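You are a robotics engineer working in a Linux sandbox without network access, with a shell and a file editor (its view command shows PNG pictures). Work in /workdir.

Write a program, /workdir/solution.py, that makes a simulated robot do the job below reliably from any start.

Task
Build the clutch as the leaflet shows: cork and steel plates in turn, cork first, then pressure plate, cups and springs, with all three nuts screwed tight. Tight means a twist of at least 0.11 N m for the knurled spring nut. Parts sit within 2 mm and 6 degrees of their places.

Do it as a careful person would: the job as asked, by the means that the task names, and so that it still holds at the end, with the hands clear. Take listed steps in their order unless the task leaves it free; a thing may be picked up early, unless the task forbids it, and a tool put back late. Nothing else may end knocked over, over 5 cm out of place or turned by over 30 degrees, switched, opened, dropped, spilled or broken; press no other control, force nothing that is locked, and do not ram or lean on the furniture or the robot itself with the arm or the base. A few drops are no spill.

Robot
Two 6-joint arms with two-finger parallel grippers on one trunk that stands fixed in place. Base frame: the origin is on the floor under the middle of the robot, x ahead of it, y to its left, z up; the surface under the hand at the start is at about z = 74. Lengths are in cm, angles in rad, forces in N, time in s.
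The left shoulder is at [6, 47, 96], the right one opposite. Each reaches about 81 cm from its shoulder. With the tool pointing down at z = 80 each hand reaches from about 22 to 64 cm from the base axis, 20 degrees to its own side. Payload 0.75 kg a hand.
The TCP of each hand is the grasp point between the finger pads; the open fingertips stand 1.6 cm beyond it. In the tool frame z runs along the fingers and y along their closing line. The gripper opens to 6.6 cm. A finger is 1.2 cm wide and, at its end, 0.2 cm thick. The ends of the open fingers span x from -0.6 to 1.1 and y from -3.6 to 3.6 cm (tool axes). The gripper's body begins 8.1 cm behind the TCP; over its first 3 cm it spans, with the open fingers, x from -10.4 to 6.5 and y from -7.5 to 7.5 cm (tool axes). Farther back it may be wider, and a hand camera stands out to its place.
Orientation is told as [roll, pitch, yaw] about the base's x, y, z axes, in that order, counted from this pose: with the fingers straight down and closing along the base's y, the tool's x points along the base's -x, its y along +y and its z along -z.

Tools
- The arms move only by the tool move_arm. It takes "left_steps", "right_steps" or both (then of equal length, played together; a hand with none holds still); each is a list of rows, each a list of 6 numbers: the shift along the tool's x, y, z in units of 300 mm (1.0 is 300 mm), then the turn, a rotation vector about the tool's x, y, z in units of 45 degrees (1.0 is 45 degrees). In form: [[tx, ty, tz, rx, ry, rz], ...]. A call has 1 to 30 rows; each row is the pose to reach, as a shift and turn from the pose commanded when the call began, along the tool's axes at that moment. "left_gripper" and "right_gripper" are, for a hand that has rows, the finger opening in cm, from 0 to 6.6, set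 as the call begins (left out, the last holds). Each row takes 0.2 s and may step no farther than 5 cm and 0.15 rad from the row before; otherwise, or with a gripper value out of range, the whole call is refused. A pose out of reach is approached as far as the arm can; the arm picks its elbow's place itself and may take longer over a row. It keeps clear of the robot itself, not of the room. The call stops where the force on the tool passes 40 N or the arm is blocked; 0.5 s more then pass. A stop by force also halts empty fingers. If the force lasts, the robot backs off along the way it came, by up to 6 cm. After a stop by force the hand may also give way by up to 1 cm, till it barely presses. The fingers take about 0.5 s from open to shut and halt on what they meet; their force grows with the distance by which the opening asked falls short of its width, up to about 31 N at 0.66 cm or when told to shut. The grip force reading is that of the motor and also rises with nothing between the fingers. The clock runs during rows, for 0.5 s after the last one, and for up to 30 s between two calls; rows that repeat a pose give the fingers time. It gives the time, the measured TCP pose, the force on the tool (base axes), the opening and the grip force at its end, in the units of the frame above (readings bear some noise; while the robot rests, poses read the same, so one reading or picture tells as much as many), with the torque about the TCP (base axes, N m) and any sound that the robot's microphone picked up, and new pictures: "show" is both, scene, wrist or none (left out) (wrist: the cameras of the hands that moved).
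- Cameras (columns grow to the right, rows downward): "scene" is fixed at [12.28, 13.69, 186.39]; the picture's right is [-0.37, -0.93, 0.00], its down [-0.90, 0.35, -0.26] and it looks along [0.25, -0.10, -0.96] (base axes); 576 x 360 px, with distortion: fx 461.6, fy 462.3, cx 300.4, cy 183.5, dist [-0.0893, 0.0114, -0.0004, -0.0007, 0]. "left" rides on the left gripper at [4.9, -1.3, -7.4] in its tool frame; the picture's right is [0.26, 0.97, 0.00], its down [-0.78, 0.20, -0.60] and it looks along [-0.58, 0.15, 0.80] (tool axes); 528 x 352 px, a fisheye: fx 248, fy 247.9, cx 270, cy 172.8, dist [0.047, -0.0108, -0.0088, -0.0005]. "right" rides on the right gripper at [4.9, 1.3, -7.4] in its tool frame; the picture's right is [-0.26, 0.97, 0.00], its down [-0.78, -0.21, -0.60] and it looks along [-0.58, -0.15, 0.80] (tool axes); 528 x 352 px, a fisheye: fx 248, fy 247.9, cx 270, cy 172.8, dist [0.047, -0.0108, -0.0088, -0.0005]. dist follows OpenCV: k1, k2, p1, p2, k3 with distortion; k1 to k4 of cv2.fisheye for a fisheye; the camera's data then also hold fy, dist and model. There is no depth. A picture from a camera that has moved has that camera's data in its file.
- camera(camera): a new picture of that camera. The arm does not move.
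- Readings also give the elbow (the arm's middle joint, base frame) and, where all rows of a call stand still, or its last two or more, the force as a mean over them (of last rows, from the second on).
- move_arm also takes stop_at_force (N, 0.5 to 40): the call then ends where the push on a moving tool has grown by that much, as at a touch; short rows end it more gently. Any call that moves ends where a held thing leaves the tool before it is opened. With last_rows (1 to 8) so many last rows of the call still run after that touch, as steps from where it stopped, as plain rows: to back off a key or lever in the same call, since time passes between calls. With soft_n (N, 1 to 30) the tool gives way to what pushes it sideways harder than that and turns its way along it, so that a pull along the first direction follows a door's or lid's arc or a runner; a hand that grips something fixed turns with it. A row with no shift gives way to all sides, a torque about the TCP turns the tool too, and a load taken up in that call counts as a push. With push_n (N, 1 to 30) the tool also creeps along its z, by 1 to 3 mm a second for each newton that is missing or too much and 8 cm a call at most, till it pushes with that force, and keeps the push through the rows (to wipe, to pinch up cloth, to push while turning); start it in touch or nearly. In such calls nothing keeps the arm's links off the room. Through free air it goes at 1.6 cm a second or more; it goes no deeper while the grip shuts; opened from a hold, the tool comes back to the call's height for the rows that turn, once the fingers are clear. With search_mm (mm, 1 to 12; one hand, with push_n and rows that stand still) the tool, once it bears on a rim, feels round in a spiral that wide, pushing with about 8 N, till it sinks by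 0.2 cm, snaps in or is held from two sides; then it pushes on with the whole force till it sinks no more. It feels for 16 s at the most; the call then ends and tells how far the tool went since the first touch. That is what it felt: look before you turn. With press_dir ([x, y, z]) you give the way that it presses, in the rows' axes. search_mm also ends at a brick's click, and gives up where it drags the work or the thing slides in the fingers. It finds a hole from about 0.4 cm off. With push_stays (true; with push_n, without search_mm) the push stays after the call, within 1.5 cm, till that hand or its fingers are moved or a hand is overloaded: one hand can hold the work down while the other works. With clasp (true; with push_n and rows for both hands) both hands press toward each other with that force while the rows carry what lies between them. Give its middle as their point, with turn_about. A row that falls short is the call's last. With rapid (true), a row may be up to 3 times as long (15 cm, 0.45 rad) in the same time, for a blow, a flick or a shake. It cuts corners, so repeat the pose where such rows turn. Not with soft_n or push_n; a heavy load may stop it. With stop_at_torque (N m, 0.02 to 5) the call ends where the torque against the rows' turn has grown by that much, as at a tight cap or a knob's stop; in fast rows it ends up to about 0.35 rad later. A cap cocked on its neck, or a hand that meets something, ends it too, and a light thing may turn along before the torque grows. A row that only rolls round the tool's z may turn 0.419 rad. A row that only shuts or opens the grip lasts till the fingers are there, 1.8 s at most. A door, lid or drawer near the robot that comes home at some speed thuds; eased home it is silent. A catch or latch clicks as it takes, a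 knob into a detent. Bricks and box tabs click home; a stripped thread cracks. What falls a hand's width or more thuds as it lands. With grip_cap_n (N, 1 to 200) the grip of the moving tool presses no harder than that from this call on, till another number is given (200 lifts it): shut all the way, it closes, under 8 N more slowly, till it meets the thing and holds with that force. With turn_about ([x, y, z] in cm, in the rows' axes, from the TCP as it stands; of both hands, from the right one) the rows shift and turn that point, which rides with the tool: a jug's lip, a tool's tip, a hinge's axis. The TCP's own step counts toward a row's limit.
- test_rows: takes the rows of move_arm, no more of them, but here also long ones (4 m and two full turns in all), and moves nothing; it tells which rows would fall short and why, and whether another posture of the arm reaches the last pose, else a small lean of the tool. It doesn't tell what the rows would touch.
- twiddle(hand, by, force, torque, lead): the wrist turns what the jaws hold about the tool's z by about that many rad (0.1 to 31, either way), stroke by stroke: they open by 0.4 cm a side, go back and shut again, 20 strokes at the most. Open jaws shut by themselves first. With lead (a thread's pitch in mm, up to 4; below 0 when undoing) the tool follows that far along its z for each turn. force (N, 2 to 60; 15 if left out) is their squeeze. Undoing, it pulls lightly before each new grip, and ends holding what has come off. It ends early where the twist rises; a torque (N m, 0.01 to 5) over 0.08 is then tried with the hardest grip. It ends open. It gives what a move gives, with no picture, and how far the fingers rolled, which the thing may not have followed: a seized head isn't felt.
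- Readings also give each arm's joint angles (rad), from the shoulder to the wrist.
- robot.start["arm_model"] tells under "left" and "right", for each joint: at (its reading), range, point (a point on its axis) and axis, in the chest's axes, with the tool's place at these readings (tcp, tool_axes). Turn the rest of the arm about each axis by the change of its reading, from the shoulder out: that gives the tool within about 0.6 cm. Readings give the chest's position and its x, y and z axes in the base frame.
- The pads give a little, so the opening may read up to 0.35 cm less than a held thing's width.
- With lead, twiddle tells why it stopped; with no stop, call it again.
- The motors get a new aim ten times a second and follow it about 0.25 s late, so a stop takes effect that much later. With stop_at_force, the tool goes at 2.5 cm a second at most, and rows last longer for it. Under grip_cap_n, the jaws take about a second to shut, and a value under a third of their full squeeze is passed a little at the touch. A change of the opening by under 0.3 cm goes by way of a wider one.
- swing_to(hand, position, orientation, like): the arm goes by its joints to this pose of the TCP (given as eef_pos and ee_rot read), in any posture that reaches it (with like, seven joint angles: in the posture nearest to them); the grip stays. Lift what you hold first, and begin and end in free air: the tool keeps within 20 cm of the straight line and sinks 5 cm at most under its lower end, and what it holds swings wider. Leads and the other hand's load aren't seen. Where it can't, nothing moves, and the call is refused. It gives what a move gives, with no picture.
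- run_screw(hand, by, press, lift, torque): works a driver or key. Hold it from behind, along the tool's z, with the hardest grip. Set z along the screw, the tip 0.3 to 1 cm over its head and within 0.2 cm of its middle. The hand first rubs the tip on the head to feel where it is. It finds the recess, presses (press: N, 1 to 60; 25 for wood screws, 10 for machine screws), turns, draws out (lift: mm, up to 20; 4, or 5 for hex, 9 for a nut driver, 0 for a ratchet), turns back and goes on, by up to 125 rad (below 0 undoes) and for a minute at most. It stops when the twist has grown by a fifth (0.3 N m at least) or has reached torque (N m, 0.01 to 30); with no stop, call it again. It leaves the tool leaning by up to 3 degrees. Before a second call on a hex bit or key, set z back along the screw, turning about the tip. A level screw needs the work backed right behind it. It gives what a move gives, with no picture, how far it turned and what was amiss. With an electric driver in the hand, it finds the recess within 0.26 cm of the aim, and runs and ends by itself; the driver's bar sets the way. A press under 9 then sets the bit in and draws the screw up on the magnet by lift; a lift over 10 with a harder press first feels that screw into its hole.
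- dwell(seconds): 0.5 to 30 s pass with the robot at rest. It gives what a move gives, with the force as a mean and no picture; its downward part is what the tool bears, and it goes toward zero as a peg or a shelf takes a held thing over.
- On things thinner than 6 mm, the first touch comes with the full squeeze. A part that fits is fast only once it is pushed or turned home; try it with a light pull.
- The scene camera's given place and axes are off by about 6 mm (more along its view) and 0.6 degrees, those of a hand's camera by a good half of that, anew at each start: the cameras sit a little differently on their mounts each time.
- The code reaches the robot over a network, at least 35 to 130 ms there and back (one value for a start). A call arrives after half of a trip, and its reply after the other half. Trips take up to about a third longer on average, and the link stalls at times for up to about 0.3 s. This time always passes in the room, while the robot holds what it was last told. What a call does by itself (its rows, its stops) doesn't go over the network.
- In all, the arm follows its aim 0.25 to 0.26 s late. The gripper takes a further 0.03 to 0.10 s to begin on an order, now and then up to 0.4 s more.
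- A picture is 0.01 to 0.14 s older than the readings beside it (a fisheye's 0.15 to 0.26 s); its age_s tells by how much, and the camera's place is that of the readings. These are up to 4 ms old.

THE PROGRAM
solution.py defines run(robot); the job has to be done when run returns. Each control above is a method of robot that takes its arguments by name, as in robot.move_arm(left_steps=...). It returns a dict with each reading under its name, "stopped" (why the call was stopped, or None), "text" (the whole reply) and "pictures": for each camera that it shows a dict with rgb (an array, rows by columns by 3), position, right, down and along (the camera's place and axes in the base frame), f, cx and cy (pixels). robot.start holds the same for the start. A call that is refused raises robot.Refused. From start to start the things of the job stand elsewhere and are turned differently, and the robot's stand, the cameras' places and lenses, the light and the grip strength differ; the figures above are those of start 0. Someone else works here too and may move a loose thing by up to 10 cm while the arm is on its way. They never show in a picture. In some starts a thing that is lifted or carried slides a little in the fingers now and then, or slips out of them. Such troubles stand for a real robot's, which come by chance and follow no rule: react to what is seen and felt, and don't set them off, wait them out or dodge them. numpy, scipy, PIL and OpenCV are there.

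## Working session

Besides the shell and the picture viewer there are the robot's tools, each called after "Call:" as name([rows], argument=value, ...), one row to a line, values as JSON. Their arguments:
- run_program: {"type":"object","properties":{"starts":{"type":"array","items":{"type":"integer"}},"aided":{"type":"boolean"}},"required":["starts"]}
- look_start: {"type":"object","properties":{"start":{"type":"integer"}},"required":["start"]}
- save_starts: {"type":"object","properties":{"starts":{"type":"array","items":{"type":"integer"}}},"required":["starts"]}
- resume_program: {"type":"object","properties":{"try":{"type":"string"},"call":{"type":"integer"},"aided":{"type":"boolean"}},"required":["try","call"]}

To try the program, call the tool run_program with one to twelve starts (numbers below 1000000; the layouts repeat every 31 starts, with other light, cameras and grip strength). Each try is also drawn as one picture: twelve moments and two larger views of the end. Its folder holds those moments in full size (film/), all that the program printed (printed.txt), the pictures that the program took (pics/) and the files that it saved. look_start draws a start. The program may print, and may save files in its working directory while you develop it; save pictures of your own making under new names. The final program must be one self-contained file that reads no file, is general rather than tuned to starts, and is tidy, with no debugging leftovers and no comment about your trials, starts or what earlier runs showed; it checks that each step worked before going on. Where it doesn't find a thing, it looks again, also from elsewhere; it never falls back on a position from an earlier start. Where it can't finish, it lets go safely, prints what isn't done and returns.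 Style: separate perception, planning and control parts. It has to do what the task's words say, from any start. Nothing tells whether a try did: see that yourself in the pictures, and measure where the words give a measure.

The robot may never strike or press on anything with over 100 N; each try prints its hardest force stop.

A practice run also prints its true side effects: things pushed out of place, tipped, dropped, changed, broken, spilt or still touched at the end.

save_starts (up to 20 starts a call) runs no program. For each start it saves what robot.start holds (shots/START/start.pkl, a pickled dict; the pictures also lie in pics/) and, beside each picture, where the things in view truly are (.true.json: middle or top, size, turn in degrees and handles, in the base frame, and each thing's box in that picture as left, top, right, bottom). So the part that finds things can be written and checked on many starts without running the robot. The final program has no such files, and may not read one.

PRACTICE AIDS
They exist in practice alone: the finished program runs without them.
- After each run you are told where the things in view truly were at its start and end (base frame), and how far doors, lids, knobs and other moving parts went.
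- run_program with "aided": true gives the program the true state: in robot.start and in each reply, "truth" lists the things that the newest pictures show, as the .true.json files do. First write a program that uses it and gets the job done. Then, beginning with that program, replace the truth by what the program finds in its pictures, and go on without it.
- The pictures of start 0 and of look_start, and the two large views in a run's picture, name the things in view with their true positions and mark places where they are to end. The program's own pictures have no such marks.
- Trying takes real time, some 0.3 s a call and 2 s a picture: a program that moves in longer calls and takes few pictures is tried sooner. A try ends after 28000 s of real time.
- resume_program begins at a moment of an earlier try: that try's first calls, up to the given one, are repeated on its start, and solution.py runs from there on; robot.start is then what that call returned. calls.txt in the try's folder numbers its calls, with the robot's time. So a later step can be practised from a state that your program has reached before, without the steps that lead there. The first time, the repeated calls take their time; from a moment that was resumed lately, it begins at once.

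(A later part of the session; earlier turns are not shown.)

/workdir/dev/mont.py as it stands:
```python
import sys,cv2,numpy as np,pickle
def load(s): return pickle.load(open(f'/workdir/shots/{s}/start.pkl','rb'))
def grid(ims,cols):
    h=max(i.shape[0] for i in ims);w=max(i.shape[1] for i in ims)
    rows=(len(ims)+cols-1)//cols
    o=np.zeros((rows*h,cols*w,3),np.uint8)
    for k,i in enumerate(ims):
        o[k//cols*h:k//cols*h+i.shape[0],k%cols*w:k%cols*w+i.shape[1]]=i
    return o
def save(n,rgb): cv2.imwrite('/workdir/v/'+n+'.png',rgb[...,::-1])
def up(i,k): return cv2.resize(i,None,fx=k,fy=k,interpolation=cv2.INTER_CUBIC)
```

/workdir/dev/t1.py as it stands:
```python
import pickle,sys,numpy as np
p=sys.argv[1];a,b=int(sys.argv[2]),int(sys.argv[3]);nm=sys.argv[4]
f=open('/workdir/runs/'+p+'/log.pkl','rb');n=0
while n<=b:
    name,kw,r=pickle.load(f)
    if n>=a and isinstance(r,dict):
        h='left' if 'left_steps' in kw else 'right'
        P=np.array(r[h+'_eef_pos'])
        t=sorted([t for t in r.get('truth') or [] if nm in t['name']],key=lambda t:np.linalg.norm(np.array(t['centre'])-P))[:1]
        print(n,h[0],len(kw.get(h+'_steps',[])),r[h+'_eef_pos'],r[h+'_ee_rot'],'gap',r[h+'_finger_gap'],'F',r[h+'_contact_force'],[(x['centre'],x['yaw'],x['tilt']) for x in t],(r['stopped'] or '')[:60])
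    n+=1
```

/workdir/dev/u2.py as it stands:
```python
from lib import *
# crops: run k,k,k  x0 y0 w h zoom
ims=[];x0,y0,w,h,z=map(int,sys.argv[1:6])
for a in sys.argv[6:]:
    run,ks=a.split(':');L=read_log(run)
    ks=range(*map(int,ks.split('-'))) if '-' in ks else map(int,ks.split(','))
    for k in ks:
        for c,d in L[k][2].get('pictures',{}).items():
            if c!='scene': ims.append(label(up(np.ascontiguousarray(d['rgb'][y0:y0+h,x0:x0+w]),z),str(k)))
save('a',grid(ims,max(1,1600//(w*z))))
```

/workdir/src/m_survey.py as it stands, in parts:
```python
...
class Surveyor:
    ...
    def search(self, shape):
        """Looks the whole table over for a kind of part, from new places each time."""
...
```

```bash
cd /workdir && sed -n '/^class Part/,/^class Basket/p' src/b_shapes.py | grep -v '^$'; sed -n '/^class Basket/,/def stud_edges/p' src/b_shapes.py | grep -v '^$';  sed -n '/^class Sleeve/,$p' src/b_shapes.py | grep -v '^$' | sed '/def edges/,/def distance/d'; cat dev/lib.py | head -40 | cut -c1-200
```

```text
class Part:
    """What the loose parts share: they are round and reach from `bottom` to `top` along their z."""
    def hides(self, points, eye):
        """Whether the part lies between each point and the eye."""
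        hidden = np.zeros(len(points), bool)
        for height in np.linspace(self.bottom, self.top, 2 + int((self.top - self.bottom) / 0.5)):
            between = (height - points[:, 2]) * np.sign(eye[2] - height) > 0.08
            hidden |= between & (self.distance(sight_at(points, eye, height)) < 0.08)
        return hidden
    def hulls(self):
        return [self.extent()]
    def extent(self):
        """Points round the part's widest."""
        return np.concatenate([arc(self.size - 0.3, height, 12)[0] for height in (self.bottom, self.top)])
class Plate(Part):
    """What the plates share; a plate's frame lies on its top."""
    size, top, reversible, drop, close_look = 5.7, 0.0, False, 0.1, 20
    seated_merit, most_hang, touch_radius = 0.25, 0.35, 4.3
    @property
    def bottom(self):
        return -self.thick
    def outline(self):
        return joined([arc(self.inner, 0, 60), arc(self.outer, 0, 80)])
    def distance(self, points):
        return np.maximum(cylinder_distance(points, self.outer, -self.thick, 0),
                          self.inner - np.hypot(points[:, 0], points[:, 1]))
class CorkPlate(Plate):
    """A ring with six outer tabs and eighteen cork pads."""
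    name, symmetry = "cork plate", 6
    inner, outer, thick = 3.75, 5.08, 0.3
    tab_end, tab_half_width = 5.56, 0.585
    pad_inner, pad_outer, pad_half_angle = 3.76, 5.04, 8 * DEG
    def edges(self, eye):
        half, inside, outside = self.pad_half_angle, self.pad_inner, self.pad_outer
        pad = [arc(outside, 0, 4, -half, half), arc(inside, 0, 3, -half, half)]
        pad += [line((inside + 0.1) * heading(a), (outside - 0.1) * heading(a), 3) for a in (-half, half)]
        width, level = self.tab_half_width, -0.08
        tab = [arc(self.tab_end, level, 5, -0.08, 0.08)]
        tab += [line((outside + 0.1, y, level), (self.tab_end - 0.1, y, level), 2) for y in (-width, width)]
        return everything(joined([repeated(pad, 18), repeated(tab, 6)]))
class SteelPlate(Plate):
    """A ring with six inner teeth."""
    name, symmetry = "steel plate", 6
    inner, outer, thick = 3.61, 4.955, 0.2
    tooth_end, tooth_half_width = 3.31, 0.4
    def edges(self, eye):
        width = self.tooth_half_width
        sector = [arc(self.inner, 0, 14, 0.16, np.pi / 3 - 0.16), arc(self.tooth_end, 0, 5, -0.09, 0.09),
                  arc(self.outer, 0, 22, 0, np.pi / 3)]
        sector += [line((self.tooth_end + 0.05, y, 0), (self.inner - 0.08, y, 0), 3) for y in (-width, width)]
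        return everything(repeated(sector, 6))
class PressurePlate(Plate):
    """A red disc with three holes and a knob."""
    name, symmetry = "pressure plate", 3
    inner, outer, thick = 1.0, 5.1, 0.38
    hole, hole_circle, knob, top = 0.84, 2.11, 0.6, 1.2
    def holes(self):
        return np.array([self.hole_circle * heading(k * 2 * np.pi / 3) for k in range(3)])
    def outline(self):
        return arc(self.outer, 0, 90)
    def distance(self, points):
        off_holes = np.linalg.norm(points[:, None, :2] - self.holes()[:, :2], axis=2).min(axis=1)
        return np.minimum(np.maximum(cylinder_distance(points, self.outer, -self.thick, 0), self.hole - off_holes),
                          cylinder_distance(points, self.knob, 0, self.top))
    def edges(self, eye):
        holes = repeated([arc(self.hole, 0, 24, centre=(self.hole_circle, 0))], 3)
        points, tangents = joined([arc(self.outer, 0, 90), holes])
        rim = np.arange(len(points)) < 90
        outward = np.c_[tangents[:, 1], -tangents[:, 0]] * np.where(rim, 1, -1)[:, None]
        side_shows = np.sum(outward * (eye - points)[:, :2], axis=1) > 0
        points[side_shows, 2] = -self.thick
        seen = np.ones(len(points), bool)
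        for height in (0.4, 0.8, self.top):
            seen &= np.hypot(*sight_at(points, eye, height)[:, :2].T) > self.knob + 0.1
        return points, tangents, seen
class Basket:
class Basket:
    """The slotted basket with hub and studs on its blue base; its frame lies on the table."""
    name, symmetry, size = "clutch basket", 1, 12.0
    base_x, base_y, base_top = 7.6, 6.8, 1.5
    gear, floor = 6.4, 4.2
    wall_inner, wall_outer, wall_top, wall_shoulder = 5.21, 5.6, 6.73, 6.6
    slot_half_width, slot_mouth = 0.66, 0.95
    hub_inner, hub_outer, hub_top, hub_ribs = 3.03, 3.3, 5.95, 3.62
    stud, stud_circle, stud_top, first_stud = 0.25, 2.11, 8.6, np.pi / 2
    def __init__(self):
        self.mounted = []
    @property
    def level(self):
        """The height of the plates put in so far."""
        return max([self.floor] + [part.pose[2, 3] for part in self.mounted if isinstance(part.shape, Plate)])
    def studs(self):
        return np.array([self.stud_circle * heading(self.first_stud + k * 2 * np.pi / 3)[:2] for k in range(3)])
    def outline(self):
        return joined([arc(self.wall_outer, 0, 60), arc(self.wall_inner, 0, 40)])
    def hulls(self):
        base = itertools.product((-self.base_x, self.base_x), (-self.base_y, self.base_y), (0, self.base_top))
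        return [np.array(list(base)), np.concatenate([arc(radius, height, 12)[0] for radius, height in (
            (self.gear + 0.2, 2), (self.wall_outer + 0.2, self.wall_top), (self.stud_circle + 0.5, self.stud_top))])]
    def off_slot(self, points):
        """How far points lie from the middle of the nearest slot."""
        angle = wrap(np.arctan2(points[..., 1], points[..., 0]), np.pi / 3)
        return np.abs(np.hypot(points[..., 0], points[..., 1]) * np.sin(angle))
    def distance(self, points):
        """A rough distance, for a hand that passes by."""
        return np.minimum.reduce([
            box_distance(points, (-self.base_x, -self.base_y, 0), (self.base_x, self.base_y, self.base_top)),
            cylinder_distance(points, self.gear + 0.2, 0, self.floor),
            cylinder_distance(points, self.wall_outer, 0, self.wall_top),
            cylinder_distance(points, self.stud_circle + 0.8, 0, self.stud_top + 0.5)])
    def close_distance(self, points, but=None):
        """The distance for fingers that reach in; `but` leaves out one stud with what is on it."""
        radius = np.hypot(points[:, 0], points[:, 1])
        wall = np.maximum.reduce([cylinder_distance(points, self.wall_outer, 0, self.wall_top),
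                                  self.wall_inner - radius, self.slot_half_width + 0.1 - self.off_slot(points)])
        hub = np.maximum(cylinder_distance(points, self.hub_outer, 0, self.hub_top), self.hub_inner - radius)
        others = [centre for k, centre in enumerate(self.studs()) if k != but]
        studs = [cylinder_distance(points - (*centre, 0), self.stud, 0, self.stud_top) for centre in others]
        parts = [part.shape.distance(apply(inverse(part.pose), points)) for part in self.mounted
                 if but is None or np.hypot(*(part.pose[:2, 3] - self.studs()[but])) > 1]
        return np.minimum.reduce([wall, hub, cylinder_distance(points, self.gear, 0, self.floor)] + studs + parts)
    def stud_edges(self, eye, lowest):
class Sleeve(Part):
    """What cups, springs and nuts share: a round body with a bore; its frame lies at its middle.
    profile() gives the barrels (radius, low, high) that make the body and the circles (radius, height)
    that show on its outside; `tint` is the range of its redness and yellowness.
    """
    size, symmetry, close_look = 1.5, 0, 14
    seated_merit, most_hang, touch_radius = 0.1, 0.7, 0.9
    @property
    def top(self):
        return self.length / 2
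    @property
    def bottom(self):
        return -self.length / 2
    def rests(self):
        """The poses in which the part can stand or lie on a level at height zero."""
        ends = [pose(rot_x(flip), self.top * UP) for flip in ((0,) if self.reversible else (0, np.pi))]
        lying = rot_y(np.pi / 2 - (self.rim - self.radius) / (self.length - 0.2))
        return ends + [pose(rot_z(yaw) @ lying, (self.rim + self.radius) / 2 * UP)
                       for yaw in np.arange(0, 180 if self.reversible else 360, 15) * DEG]
        return cylinder_distance(points, self.rim, self.bottom, self.top)
class Cup(Sleeve):
    """A grey cup with a flange at its top and a hole in its floor."""
    name, reversible = "spring cup", False
    radius, rim, length, bore, lower_bore, bevel, flange, floor = 0.8, 1.045, 2.0, 0.735, 0.335, 0.08, 0.15, 0.12
    grip, drop = 0.1, 0.8
    tint = (-0.15, -0.12), (0.06, 0.1)
    def profile(self):
        return ([(self.radius, self.bottom + self.bevel, self.top), (self.rim, self.top - self.flange, self.top)],
                [(self.rim, self.top - 0.01), (self.radius - self.bevel, self.bottom)])
class Spring(Sleeve):
    """A green coil."""
    name, reversible = "spring", True
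    radius, rim, length, bore, lower_bore, bevel, floor = 0.62, 0.62, 3.0, 0.475, 0.475, 0.12, 0.0
    grip, drop = 0.45, 1.3
    tint = (-2.0, 0.05), (-0.25, 0.7)
    def profile(self):
        high = self.top - self.bevel
        return [(self.radius, -high, high)], [(self.radius, high), (self.radius, -high)]
class Nut(Sleeve):
    """A brass nut: a knurled barrel over a plain collar."""
    name, reversible = "nut", False
    radius, rim, length, bore, lower_bore, bevel, floor = 0.73, 0.73, 1.6, 0.34, 0.34, 0.085, 0.0
    collar, shoulder = 0.665, -0.255
    grip, drop = 0.45, 0.0
    tint = (0.1, 0.52), (0.55, 2.0)
    def profile(self):
        face = self.radius - self.bevel
        return ([(self.radius, self.shoulder, self.top - self.bevel), (self.collar, self.bottom, self.top)],
                [(face, self.top), (self.radius, self.shoulder), (self.collar, self.bottom)])
import os,glob,pickle,json,sys
os.environ['OPENBLAS_NUM_THREADS']='1'
for f in sorted(glob.glob('/workdir/src/*.py')): exec(compile(open(f).read(),f,'exec'))
from mont import load,grid,save,up
np.set_printoptions(suppress=True,linewidth=200,precision=2)
def read_cam(d):
    u,_,v=np.linalg.svd(np.c_[d['right'],d['down'],d['along']]);return pose(u@v,d['position'])
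def overlay(pic,items,k=3,crop=None,mask=False,gamma=1):
    im=(255*(np.clip(pic.colour,0,255)/255)**gamma).astype(np.uint8)
    if mask: im[pic.free==0]=im[pic.free==0]//2+np.array([0,0,100],np.uint8)
    im=up(im,k).copy();U=[]
    for it,col in zip(items,[(0,255,0),(255,0,255),(0,255,255),(255,255,0)]*9):
        P,D,s=it[0].edges(pic.eye_in(it[1]));u=pic.project(apply(it[1],P[s]));u=u[pic.shows(u)];U.append(u)
        for a in u: cv2.circle(im,tuple(int(v) for v in ((a+.5)*k-.5)*4),3,col,-1,cv2.LINE_AA,2)
    if crop:
        u=np.concatenate(U);c=((u.min(0)+u.max(0))/2 if len(u) else np.array([264,100]))
        x0=int(np.clip(c[0]-crop[0]/2,0,528-crop[0]));y0=int(np.clip(c[1]-crop[1]/2,0,352-crop[1]))
        im=im[y0*k:(y0+crop[1])*k,x0*k:(x0+crop[0])*k]
    return np.ascontiguousarray(im)
def label(im,t):
    cv2.putText(im,t,(3,14),0,.5,(0,0,0),3);cv2.putText(im,t,(3,14),0,.5,(255,255,0),1);return im
def shape_bundle(views,names,prior,spreads=(2,1.5,1,1,.8,.7,.7),sig=.3):
    """views: [pic, shape, guess, pose]; tunes class attributes"""
    cls=type(views[0][1]);x0=np.array([getattr(cls,n) for n in names],float)
    for sp in spreads:
        H=np.eye(len(names))/sig**2;x=np.array([getattr(cls,n) for n in names],float);b=H@(x0-x)
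        for v in views:
            pic,sh,g,T=v;f=fit_shape(pic,sh,g,prior,(sp,),T);v[3]=T=f.pose
            eye=pic.eye_in(T);P,D,s=sh.edges(eye);s=s&pic.shows(pic.project(apply(T,P)))
            if s.sum()<8: continue
            m,w,J,_=edge_offsets(pic,T,P[s],D[s],sp);S=[];w=w*.15
            for n in names:
                a=getattr(cls,n);setattr(cls,n,a+1e-4);S.append(np.sum(J[:,:3]*(sh.edges(eye)[0]-P)[s],1)/1e-4);setattr(cls,n,a)
            S=np.array(S).T;A=np.linalg.inv(J.T*w@J+prior);C=S.T*w@J
            H+=S.T*w@S-C@A@C.T;b+=S.T*w@m-C@A@(J.T*w@m+prior@step_between(T,g))
        for n,v in zip(names,x+np.linalg.solve(H,b)): setattr(cls,n,float(v))
    print(', '.join('%s %.3f(%.3f)'%(n,getattr(cls,n),e) for n,e in zip(names,np.sqrt(np.diag(np.linalg.inv(H))))))
def start_pic(S,h):
    d=S['pictures'][h];pic=Picture(d,read_cam(d));f=find_fingertips(pic,read_tool(S,h),S[h+'_finger_gap'])
    for hull in Fingertips(S[h+'_finger_gap']).hulls(): pic.hide(apply(f.pose,hull))
```

```bash
cd /workdir && for d in runs/02[1-3]*; do echo "$d picks $(grep -c '^\[[0-9]*\] gap' $d/notes.txt) $(grep -E 'SETBACK' $d/notes.txt | cut -c1-60 | sed 's/SETBACK//; s/ the / /g' | tr '\n' ';' | cut -c1-330)"; done; python3 - <<'E'
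import glob,re
for d in sorted(glob.glob('/workdir/runs/02[1-3]*')):
    prev='';out=[]
    for l in open(d+'/notes.txt'):
        if '] held' in l:
            v=[float(x) for x in re.search(r'held \[(.*?)\]',l).group(1).split()]
            if 'gap' not in prev[:12] and (max(map(abs,v[:3]))>.17 or max(map(abs,v[3:]))>2.5): out.append(l.split()[0]+str(v))
        if '] held' in l or '] gap' in l: prev=l
    if out: print(d[-12:],*out)
E
python3 dev/t1.py 023_start11 65 68 steel | cut -c1-200; python3 dev/t1.py 023_start11 160 162 steel | cut -c1-200
```

```text
runs/021_start11 picks 3 [81]  steel plate is not where it was;
runs/021_start24 picks 17 [134]  stopped in row 9 (right hand): held thing ;[138]  pressure plate is not where it was;[261]  fingers missed pressure plate;[273]  fingers missed pressure plate;[282]  fingers missed pressure plate;[293]  fingers missed pressure plate;[302]  fingers missed pressure plate;[312]  fingers missed pressure plate;[325]  fingers m
runs/021_start26 picks 21 [182]  steel plate is not where it was;
runs/021_start28 picks 1 
runs/021_start4 picks 20 [516]  stopped in row 9 (left hand): held thing l;[530]  stopped in row 5 (left hand): held thing l;[542]  stopped in row 5 (left hand): held thing l;[581]  stopped in row 5 (left hand): held thing l;[601]  stopped in row 5 (left hand): held thing l;[634]  fingers missed nut on its stud;[641]  fingers missed nut on its stud;[648
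runs/021_start8 picks 19 [165]  cork plate does not fit in as it is held;[212]  stopped in row 4 (right hand): held thing ;[695]  fingers missed nut on its stud;[701]  fingers missed nut on its stud;[711]  fingers missed nut on its stud;[721]  fingers missed nut on its stud;[729]  fingers missed nut on its stud;[737]  fingers missed nut on its stud;[745
runs/022_start28 picks 11 [273]  pressure plate does not go down;
runs/023_start0 picks 15 [204]  pressure plate is not where it was;[216]  fingers missed pressure plate;[226]  fingers missed pressure plate;[235]  fingers missed pressure plate;[245]  fingers missed pressure plate;[255]  fingers missed pressure plate;[267]  fingers missed pressure plate;
runs/023_start10 picks 12 
runs/023_start11 picks 9 [67]  steel plate slipped out;[68]  a part slipped out of fingers;[97]  a part slipped out of fingers;[179]  fingers missed steel plate;
runs/023_start17 picks 0 [54]  stopped in row 4 (right hand): arm was bloc;[70]  stopped in row 4 (right hand): arm was bloc;[81]  a part slipped out of fingers;[83]  basket is not where it was;[101]  stopped in row 5 (right hand): arm was blo;[117]  stopped in row 6 (right hand): arm was blo;[127]  a part slipped out of fingers;
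runs/023_start21 picks 9 [57]  spring cup is not where it was;
runs/023_start24 picks 9 [146]  steel plate is not where it was;[166]  steel plate is not where it was;[170]  steel plate is not where it was;[183]  fingers missed steel plate;
runs/023_start30 picks 1 [43]  pressure plate does not fit in as it is hel;
runs/023_start4 picks 11 [258]  basket is not where it was;
runs/023_start5 picks 11 
runs/023_start7 picks 5 [48]  a part slipped out of fingers;[143]  basket is not where it was;[163]  stopped in row 4 (left hand): arm was bloc;[166]  spring cup is not where it was;
runs/023_start9 picks 14 [151]  fingers missed cork plate;[211]  a part slipped out of fingers;
/021_start26 [580][0.07, 0.03, -0.09, -0.59, 6.8, -0.02] [590][-0.35, 0.04, 0.05, 0.96, 5.46, -0.15] [599][-0.16, -0.01, -0.01, 0.26, -3.65, -0.05] [619][0.42, -0.01, -0.17, -0.07, 5.37, 0.02]
s/021_start4 [118][0.01, -0.02, 0.31, 3.82, 0.1, -0.33] [199][0.0, -0.04, -0.02, -2.31, -0.39, -3.15] [307][-0.03, -0.01, -0.03, -0.5, -3.29, 0.13]
/023_start11 [161][-0.01, -0.01, 0.28, -4.12, -0.94, -0.21]
s/023_start5 [45][0.15, -0.0, 0.22, -0.04, 0.09, 0.11] [109][-0.11, 0.01, 0.2, -0.22, 0.07, 0.74]
s/023_start9 [161][0.06, 0.02, 0.28, -0.13, 0.12, -2.2] [181][-0.08, -0.0, 0.21, -2.47, 0.28, -2.1]
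65 r 1 [46.91, -20.79, 77.52] [-0.028, 0.019, 1.789] gap 2.33 F [-0.2, -0.4, 2.1] [([51.2, -20.3, 76.4], -105.0, 0)] 
66 r 3 [46.87, -20.85, 77.53] [-0.026, 0.023, 1.789] gap 1.26 F [-1.2, -0.8, -0.3] [([51.1, -20.4, 76.4], -105.0, 0)] 
67 r 6 [46.86, -20.9, 81.9] [-0.026, 0.025, 1.785] gap 0.0 F [-0.1, 0.7, -2.6] [([50.3, -20.8, 76.4], -106.0, 0)] 
68 r 5 [47.03, -20.82, 82.61] [-0.037, 0.023, 1.786] gap 0.0 F [0.2, -1.0, 1.4] [([50.3, -20.8, 76.4], -106.0, 0)] stopped in row 2 (right hand): the held thing left the tool;
160 r 5 [54.52, -19.77, 82.25] [0.038, -0.016, -1.363] gap 1.26 F [-0.1, 0.3, -1.7] [([50.4, -20.7, 80.9], -106.0, 0)] 
161 r 29 [37.27, 1.88, 81.16] [-0.019, -0.028, 1.798] gap 1.26 F [1.5, 1.1, -0.4] [([41.7, 2.3, 79.8], 76.0, 4)] 
162 r 3 [36.72, 1.89, 78.02] [-0.08, -0.011, 1.806] gap 1.26 F [1.3, 1.3, 0.9] [([41.2, 2.4, 76.9], 76.0, 1)] 
```

```bash
cd /workdir && python3 dev/t1.py 023_start9 209 212 plate | cut -c1-190; python3 dev/t1.py 023_start9 147 151 cork | cut -c1-190; python3 dev/t1.py 021_start8 210 213 plate | cut -c1-190; grep -E "^\[(14[2-9]|15[01]|20[2-9]|21[01])\] (MOVE|sight|gap)" runs/023_start9/notes.txt | cut -c1-170;  grep -E "^\[(20[2-9]|21[012])\] (MOVE|sight|gap|held)" runs/021_start8/notes.txt | cut -c1-170; python3 dev/t1.py 022_start28 255 273 pressure | cut -c1-150
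```

```text
209 l 1 [55.9, 67.91, 77.53] [-0.054, 0.018, 0.351] gap 2.77 F [-3.2, -1.8, 1.9] [([56.9, 63.4, 76.5], -73.0, 0)] 
210 l 3 [55.96, 67.93, 77.53] [-0.054, 0.014, 0.353] gap 1.72 F [-1.1, -0.9, 0.7] [([56.9, 63.4, 76.5], -74.0, 0)] 
211 l 6 [55.86, 67.8, 81.98] [-0.059, 0.012, 0.349] gap 0.02 F [1.6, 0.3, 1.3] [([56.7, 63.5, 76.5], -75.0, 0)] stopped in row 6 (left hand): the held thing left the tool; 
212 l 5 [56.23, 67.95, 87.4] [-0.059, -0.009, 0.342] gap 0.02 F [0.4, 0.4, -1.7] [([56.7, 63.5, 76.5], -75.0, 0)] 
147 l 1 [53.06, 48.41, 77.84] [-0.002, -0.054, -1.265] gap 2.79 F [0.0, -0.5, 2.1] [([57.3, 49.6, 76.5], -67.0, 0)] 
148 l 1 [52.95, 48.29, 77.78] [-0.008, -0.058, -1.276] gap 2.79 F [-0.3, 0.1, 0.6] [([57.3, 49.6, 76.5], -67.0, 0)] 
149 l 1 [52.81, 48.34, 77.68] [-0.016, -0.054, -1.278] gap 2.79 F [0.5, 0.5, 0.5] [([57.3, 49.6, 76.5], -67.0, 0)] 
150 l 3 [52.79, 48.48, 77.67] [-0.014, -0.047, -1.276] gap 1.23 F [1.0, 0.1, 0.4] [([57.0, 49.7, 76.5], -67.0, 1)] 
151 l 3 [52.8, 48.44, 77.68] [-0.014, -0.049, -1.274] gap 2.53 F [-0.6, -0.4, -0.4] [([57.0, 49.7, 76.5], -67.0, 0)] 
210 r 1 [38.93, -40.85, 78.57] [-0.052, -0.574, 2.211] gap 2.25 F [-9.8, -3.7, 30.9] [([41.6, -38.2, 76.4], -84.0, 0)] 
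211 r 3 [39.36, -40.62, 78.58] [-0.066, -0.572, 2.21] gap 1.1 F [-2.2, 0.7, 22.0] [([42.5, -38.4, 76.4], -92.0, 0)] 
212 r 5 [39.41, -40.92, 80.69] [-0.051, -0.552, 2.194] gap 0.0 F [-0.6, -0.6, 0.6] [([42.5, -38.9, 76.4], -94.0, 0)] stopped in row 4 (right hand): the held thing left the tool;
213 r 6 [39.42, -40.88, 85.33] [-0.058, -0.554, 2.198] gap 0.0 F [-0.3, -0.3, -2.5] [([42.5, -38.9, 76.4], -94.0, 0)] 
[142] MOVE cork plate 0.42 left 0 True [57.84 49.58 76.61] yaw 12.6 lean 0.4
[143] sight cork plate [57.85 49.55 76.62] yaw 12.5 lean 0.7 0.62 238 [ 0.01 -0.03  0.01] ('TRUE', [57.3, 49.6, 76.5], -67.0, 0)
[144] sight cork plate [57.86 49.51 76.65] yaw 12.6 lean 0.3 0.60 227 [ 0.01 -0.04  0.03] ('TRUE', [57.3, 49.6, 76.5], -67.0, 0)
[150] gap 1.23 of 1.8099999999999996 [ 0.08 -0.13  0.02  0.  ]
[204] MOVE cork plate 0.67 left 0 True [57.47 63.43 76.55] yaw -13.5 lean 0.4
[205] sight cork plate [57.48 63.4  76.58] yaw -13.3 lean 0.3 0.73 180 [ 0.01 -0.03  0.03] ('TRUE', [56.9, 63.4, 76.5], -73.0, 0)
[206] sight cork plate [57.48 63.42 76.6 ] yaw -13.5 lean 0.5 0.70 172 [-0.    0.02  0.02] ('TRUE', [56.9, 63.4, 76.5], -73.0, 0)
[210] gap 1.72 of 1.8099999999999996 [-0.01  0.03  0.09  0.  ]
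[203] MOVE steel plate 4.62 right 30 True [ 42.01 -38.42  76.53] yaw 5.7 lean 1.9
[205] sight steel plate [ 42.11 -38.39  76.38] yaw 5.7 lean 0.3 0.69 276 [ 0.1   0.02 -0.15] ('TRUE', [41.6, -38.2, 76.4], -84.0, 0)
[206] sight steel plate [ 42.07 -38.42  76.42] yaw 6.4 lean 0.2 0.59 235 [-0.04 -0.03  0.04] ('TRUE', [41.6, -38.2, 76.4], -84.0, 0)
[211] gap 1.1 of 1.3450000000000002 [-0.47 -0.3  -0.49  0.  ]
255 l 1 [40.48, 20.72, 84.16] [-0.04, -0.594, 0.207] gap 1.17 F [0.0, -1.7, -3.2] [([39.7, 20.0, 82.4], 53.0, 5)] 
256 l 1 [40.44, 20.84, 84.2] [-0.032, -0.597, 0.206] gap 1.17 F [1.0, -1.9, -0.9] [([39.7, 20.1, 82.5], 53.0, 4)] 
257 l 1 [40.4, 20.84, 84.17] [-0.033, -0.595, 0.206] gap 1.17 F [0.8, -0.2, -0.7] [([39.6, 20.1, 82.4], 53.0, 4)] 
258 l 4 [40.49, 20.88, 83.27] [-0.028, -0.602, 0.201] gap 1.17 F [-1.2, 2.2, 9.3] [([39.7, 20.1, 81.5], 52.0, 4)] 
259 l 2 [40.75, 20.67, 83.12] [-0.05, -0.613, 0.215] gap 1.17 F [-1.2, 3.1, 12.8] [([39.9, 19.9, 81.3], 53.0, 6)] 
260 l 1 [40.76, 20.69, 83.12] [-0.049, -0.612, 0.213] gap 1.18 F [0.1, 2.6, 17.2] [([39.9, 19.9, 81.3], 53.0, 6)] 
261 l 1 [40.31, 20.83, 83.36] [-0.037, -0.579, 0.211] gap 1.18 F [0.8, -1.9, -2.0] [([39.5, 20.1, 81.7], 53.0, 5)] 
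262 l 1 [40.37, 20.54, 83.45] [-0.053, -0.587, 0.216] gap 1.18 F [1.7, -1.4, 0.0] [([39.6, 19.8, 81.7], 53.0, 5)] 
263 l 1 [40.31, 20.71, 83.43] [-0.046, -0.583, 0.22] gap 1.18 F [0.4, -0.5, -2.0] [([39.5, 19.9, 81.7], 54.0, 5)] 
264 l 1 [40.29, 20.72, 83.42] [-0.042, -0.583, 0.216] gap 1.18 F [1.2, -1.3, -0.4] [([39.5, 20.0, 81.7], 53.0, 5)] 
265 l 2 [40.5, 20.73, 83.28] [-0.046, -0.593, 0.216] gap 1.18 F [0.1, 1.5, 8.8] [([39.7, 20.0, 81.5], 54.0, 6)] 
266 l 2 [40.59, 20.77, 83.19] [-0.058, -0.595, 0.238] gap 1.18 F [-0.3, 3.5, 16.4] [([39.8, 20.0, 81.4], 54.0, 6)] 
267 l 1 [40.31, 20.97, 83.6] [-0.035, -0.577, 0.222] gap 1.18 F [0.5, -0.6, -3.0] [([39.5, 20.2, 81.9], 54.0, 5)] 
268 l 1 [40.33, 20.99, 83.64] [-0.033, -0.579, 0.218] gap 1.18 F [0.7, -1.5, -0.7] [([39.6, 20.2, 81.9], 54.0, 5)] 
269 l 1 [40.27, 21.01, 83.59] [-0.033, -0.576, 0.224] gap 1.18 F [0.7, -0.2, -1.4] [([39.5, 20.3, 81.9], 54.0, 4)] 
270 l 1 [40.26, 20.92, 83.57] [-0.036, -0.574, 0.224] gap 1.18 F [1.4, 0.1, -1.5] [([39.5, 20.2, 81.9], 54.0, 5)] 
271 l 2 [40.53, 20.73, 83.18] [-0.036, -0.588, 0.206] gap 1.18 F [-0.1, 1.4, 3.4] [([39.7, 20.0, 81.4], 53.0, 5)] 
272 l 1 [40.58, 20.74, 83.17] [-0.042, -0.59, 0.215] gap 1.18 F [1.5, 1.7, 12.0] [([39.8, 20.0, 81.4], 53.0, 5)] 
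273 l 1 [40.61, 20.79, 83.15] [-0.044, -0.59, 0.222] gap 1.18 F [0.5, 2.0, 16.7] [([39.8, 20.0, 81.4], 54.0, 5)] 
```

```bash
cd /workdir && sed -n '/^\[16[6-9]\]/,/^\[176\]/p' runs/023_start7/notes.txt | grep -E "suspect|there" | cut -c1-120; sed -n '/^class LevelView/,/^def edge_directions/p' src/c_vision.py | grep -v '^$' | sed '/def matches/,/def blobs/{/def blobs/!d}'; cd dev; python3 u2.py 0 0 528 352 1 023_start7:166,168,169,171,174,176
```

```text
[166]    there spring cup 0.09 0.05 0.08
[168] suspect spring cup 0.15 [53.89  2.79 75.4 ] yaw 0.0 lean 0.0
[169]    there spring cup 0.27 0.03 0.73
[169] suspect spring cup 0.13 [70.14  0.04 75.4 ] yaw 0.0 lean 0.0
[170]    there spring cup 0.22 0.12 0.99
[171] suspect spring cup 0.15 [53.89  2.79 75.4 ] yaw 0.0 lean 0.0
[172]    there spring cup 0.25 0.01 0.69
[172] suspect spring cup 0.14 [70.14  0.29 75.4 ] yaw 0.0 lean 0.0
[173]    there spring cup 0.20 0.05 0.98
[173] suspect spring cup 0.12 [72.39 -4.46 75.4 ] yaw 0.0 lean 0.0
[175]    there spring cup 0.34 0.18 0.71
class LevelView:
    """A patch of a picture laid out on a level plane: rows run along x, columns along y."""
    def __init__(self, picture, centre, reach, pitch):
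        count = int(reach / pitch)
        steps = np.arange(-count, count + 1, dtype=np.float32) * pitch
        self.points = np.stack(np.broadcast_arrays(
            centre[0] + steps[:, None], centre[1] + steps[None, :], np.float32(centre[2])), -1).astype(np.float32)
        pixels = picture.project(self.points)
        self.pitch, self.faint = pitch, picture.faint
        self.free = picture.shows(pixels).astype(np.float32)
        sight = picture.camera[:3, 3] - self.points
        distance = np.linalg.norm(sight, axis=2)
        self.clear = (self.free > 0) & (distance < 48) & (sight[..., 2] > 0.55 * distance)
        shrink = pitch * picture.focal[0] / np.linalg.norm(picture.camera[:3, 3] - centre)
        self.colour = sample(cv2.GaussianBlur(picture.colour, (0, 0), 0.3 * shrink + 0.1), pixels)
    def blobs(self, tints):
        """For each tint, how much each place is a small spot of it that stands out on all sides."""
        tones = tones_of(cv2.GaussianBlur(self.colour, (0, 0), 0.25 / self.pitch))
        contrast = np.inf
        for angle in np.arange(8) * np.pi / 8:
            shift = np.round(1.7 * heading(angle)[:2] / self.pitch).astype(int)
            sides = [np.linalg.norm(tones - np.roll(tones, side * shift, (0, 1)), axis=2) for side in (-1, 1)]
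            contrast = np.minimum(contrast, 0.7 * np.minimum(*sides) + 0.3 * np.maximum(*sides))
        return np.array([np.where(self.clear, contrast * likeness(tones, tint), np.nan) for tint in tints], np.float32)
def tones_of(colour):
    """Lightness, redness and yellowness; the last two do not change with the light's strength."""
    red, green, blue = np.moveaxis(np.log(colour + 15), -1, 0)
    return np.stack([0.5 * green, 1.5 * (red - green), green - blue], -1)
def likeness(tones, tint):
    """How well tones lie within a range of redness and yellowness."""
    excess = tones[..., 1:] - np.clip(tones[..., 1:], *np.float32(tint))
    return np.exp(-np.sum(excess ** 2, axis=-1) / (2 * 0.14 ** 2))
def peaks_of(scores, radius, count):
    """The cells of the highest local maxima."""
    peaks = np.argwhere(scores >= cv2.dilate(scores, disc(radius).astype(np.uint8)))
    return [tuple(cell) for cell in peaks[np.argsort(-scores[tuple(peaks.T)])][:count]]
def median_of(maps):
    """The median of some maps where they are not NaN, played down where few are."""
    ranked, count = np.sort(maps, axis=0), np.isfinite(maps).sum(axis=0)
    middle = np.take_along_axis(ranked, np.array([np.maximum(count - 1, 0) // 2, count // 2]), 0).mean(axis=0)
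    return np.nan_to_num(middle * count / (count + 0.5)).astype(np.float32)
def edge_directions(slope_x, slope_y, free, faint, blur):
```

View /workdir/v/a.png

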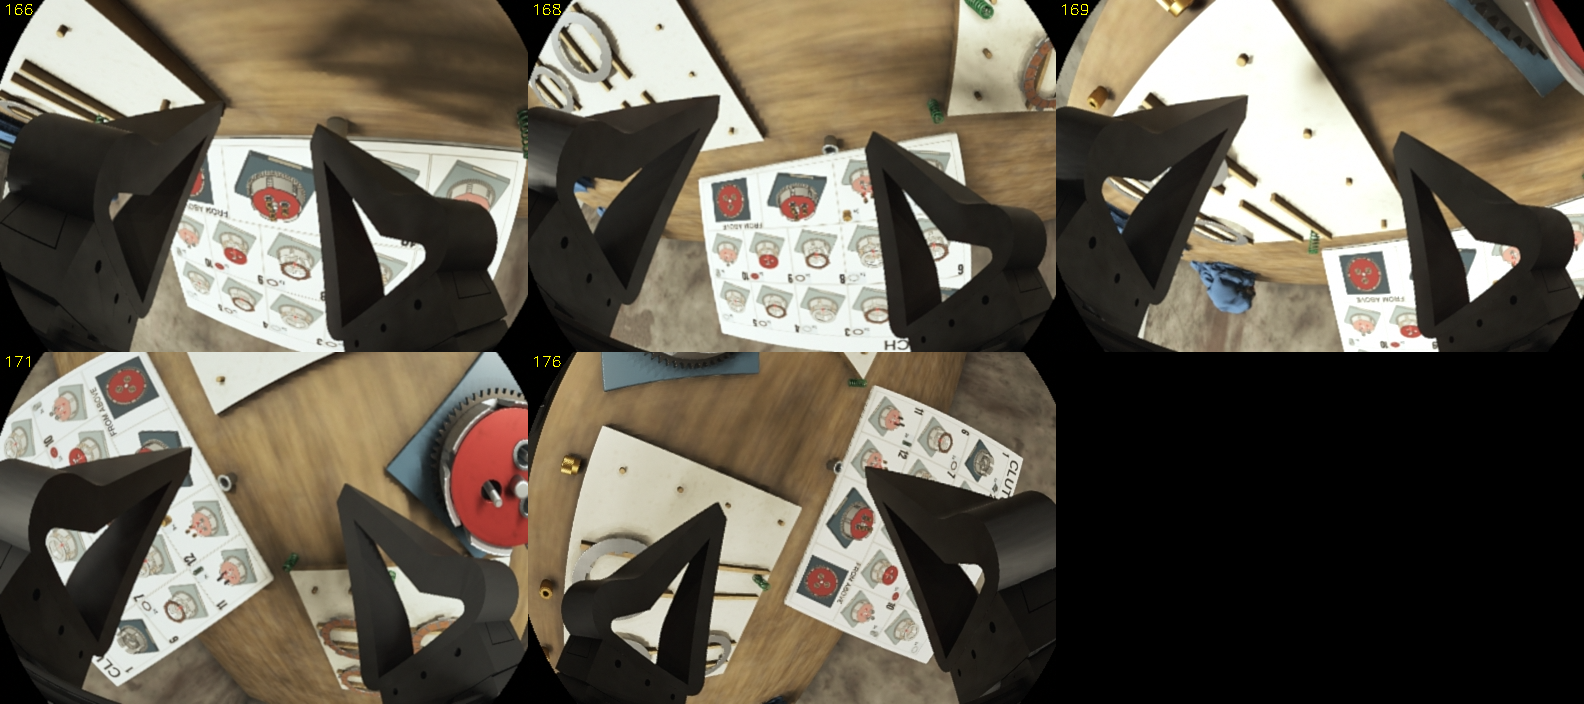

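```bash
cd /workdir; wc -l src/*.py; cat src/p_job.py
```

```text
   207 src/a_geometry.py
   468 src/b_shapes.py
   400 src/c_vision.py
   143 src/d_calibration.py
   207 src/e_scene.py
   100 src/h_space.py
   350 src/i_plan.py
   224 src/k_arm.py
   176 src/l_work.py
   123 src/m_survey.py
   143 src/n_fit.py
   122 src/o_nut.py
   144 src/p_job.py
  2807 total
# --------------------------------------------------------------------------
# The job
# --------------------------------------------------------------------------

class Job:
    """Fills the seats of the basket one after the other, trying again after a setback."""

    MOST_TRIES, MOST_MOVES = 7, 6

    def __init__(self, robot):
        self.worker = Worker(robot)
        self.scene, self.planner = self.worker.scene, self.worker.planner
        self.surveyor, self.fitter = Surveyor(self.worker), Fitter(self.worker)
        self.runner = NutRunner(self.fitter)
        self.open_seats = seats(Basket())
        self.turns, self.loose_nuts, self.shifted = [0.0] * 3, 0, []

    def persist(self, step, *arguments):
        """Does a step; after a setback the hand is cleared and what has moved is found again."""
        reason = None
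        for _ in range(self.MOST_TRIES):
            try:
                if reason:
                    self.recover()
                return step(*arguments)
            except Setback as setback:
                note('SETBACK', setback)
                print("Setback:", setback)
                reason = str(setback)
        raise Impasse(reason)

    def recover(self):
        self.planner.shun_attempt()
        self.worker.withdraw()
        if self.scene.basket_lost:
            self.surveyor.find_basket()
        self.surveyor.follow_leads()

    def clear_away(self, plate):
        """Moves a plate off what it covers."""
        move, place = self.planner.aside(plate), plate.pose
        note('ASIDE', plate.shape.name, '%.2f' % move.cost, move.hand)
        if move.hand is None:
            raise Impasse("there is no room for the %s" % plate.shape.name)
        self.worker.pick(plate, move)
        self.shifted.append(plate)
        if self.scene.missing(SteelPlate) > 0:
            self.scene.leads.append(Thing(SteelPlate(), place))
        self.worker.put_down(move.place)
        self.surveyor.follow_leads()

    def make_room(self, part):
        """Shifts the basket where it keeps the hands from a part."""
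        shift = self.planner.making_room(part)
        note('MAKE ROOM', shift)
        if shift is None:
            raise Impasse("the %s cannot be taken from where it lies" % part.shape.name)
        self.worker.drag_basket(shift)

    def free_parts(self, shape):
        """Parts of a kind that can be taken; if there are none, one is uncovered or searched for."""
        scene = self.scene
        for _ in range(4):
            known = of_kind(scene.parts, shape)
            free = [part for part in known if not scene.lying_on(part)]
            if free:
                return free
            lids = scene.lying_on(known[0]) if known else [
                lid for lid in of_kind(scene.parts, PressurePlate)
                if isinstance(shape, SteelPlate) and lid not in self.shifted]
            if lids:
                self.clear_away(lids[0])
            elif not self.surveyor.search(shape):
                break
        raise Impasse("no %s was found" % shape.name)

    def fetch(self, seat):
        """Gets a part into a hand that can bring it to the seat, setting it down on the way if need be."""
        for _ in range(self.MOST_MOVES):
            plans = [(self.planner.to_seat(part, seat), part) for part in self.free_parts(seat.shape)]
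            plan, part = min(plans, key=lambda option: option[0].cost)
            note('MOVE', part.shape.name, '%.2f' % plan.cost, plan.move.hand, plan.move.hold and round(plan.move.hold.lean / DEG), plan.last, tell(part.pose))
            if plan.move.hand is None:
                self.make_room(part)
                continue
            self.worker.pick(part, plan.move)
            if plan.last:
                return
            self.worker.put_down(plan.move.place)
        raise Setback("the %s did not get to its seat" % seat.shape.name)

    def mount(self, seat):
        self.fetch(seat)
        if isinstance(seat.shape, Nut):
            self.runner.start(seat)
        else:
            self.fitter.insert(seat)

    def fill(self, seat):
        self.persist(self.mount, seat)
        if not isinstance(seat.shape, Nut):
            self.persist(self.fitter.check_seat, seat)
        self.scene.basket.shape.mounted.append(Thing(seat.shape, seat.pose))
        self.open_seats.pop(0)
        if isinstance(seat.shape, Nut):
            try:
                self.persist(self.runner.tighten, seat, self.turns)
            except Impasse as impasse:
                note('IMPASSE', impasse)
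                print("Setback:", impasse)
                self.loose_nuts += 1

    def build(self):
        self.persist(self.surveyor.take_stock)
        while self.open_seats:
            self.fill(self.open_seats[0])

    def finish(self):
        """Leaves both hands empty and clear, and tells what is not done."""
        worker = self.worker
        for _ in range(3):
            try:
                if worker.load:
                    worker.withdraw()
                for hand in sorted(SIDES, key=lambda hand: hand != worker.arm.hand):
                    worker.park(hand)
                break
            except (Setback, Impasse) as trouble:
                print("Setback:", trouble)
        if self.open_seats:
            print("Not put in:", ", ".join(seat.shape.name for seat in self.open_seats))
        if self.loose_nuts:
            print("Not felt to be tight: %d of the nuts" % self.loose_nuts)
        if not self.open_seats and not self.loose_nuts:
            print("The clutch is built, and all three nuts are tight.")


def run(robot):
    job = Job(robot)
    try:
        job.build()
    except Impasse as impasse:
        print("Cannot go on:", impasse)
    job.finish()
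```

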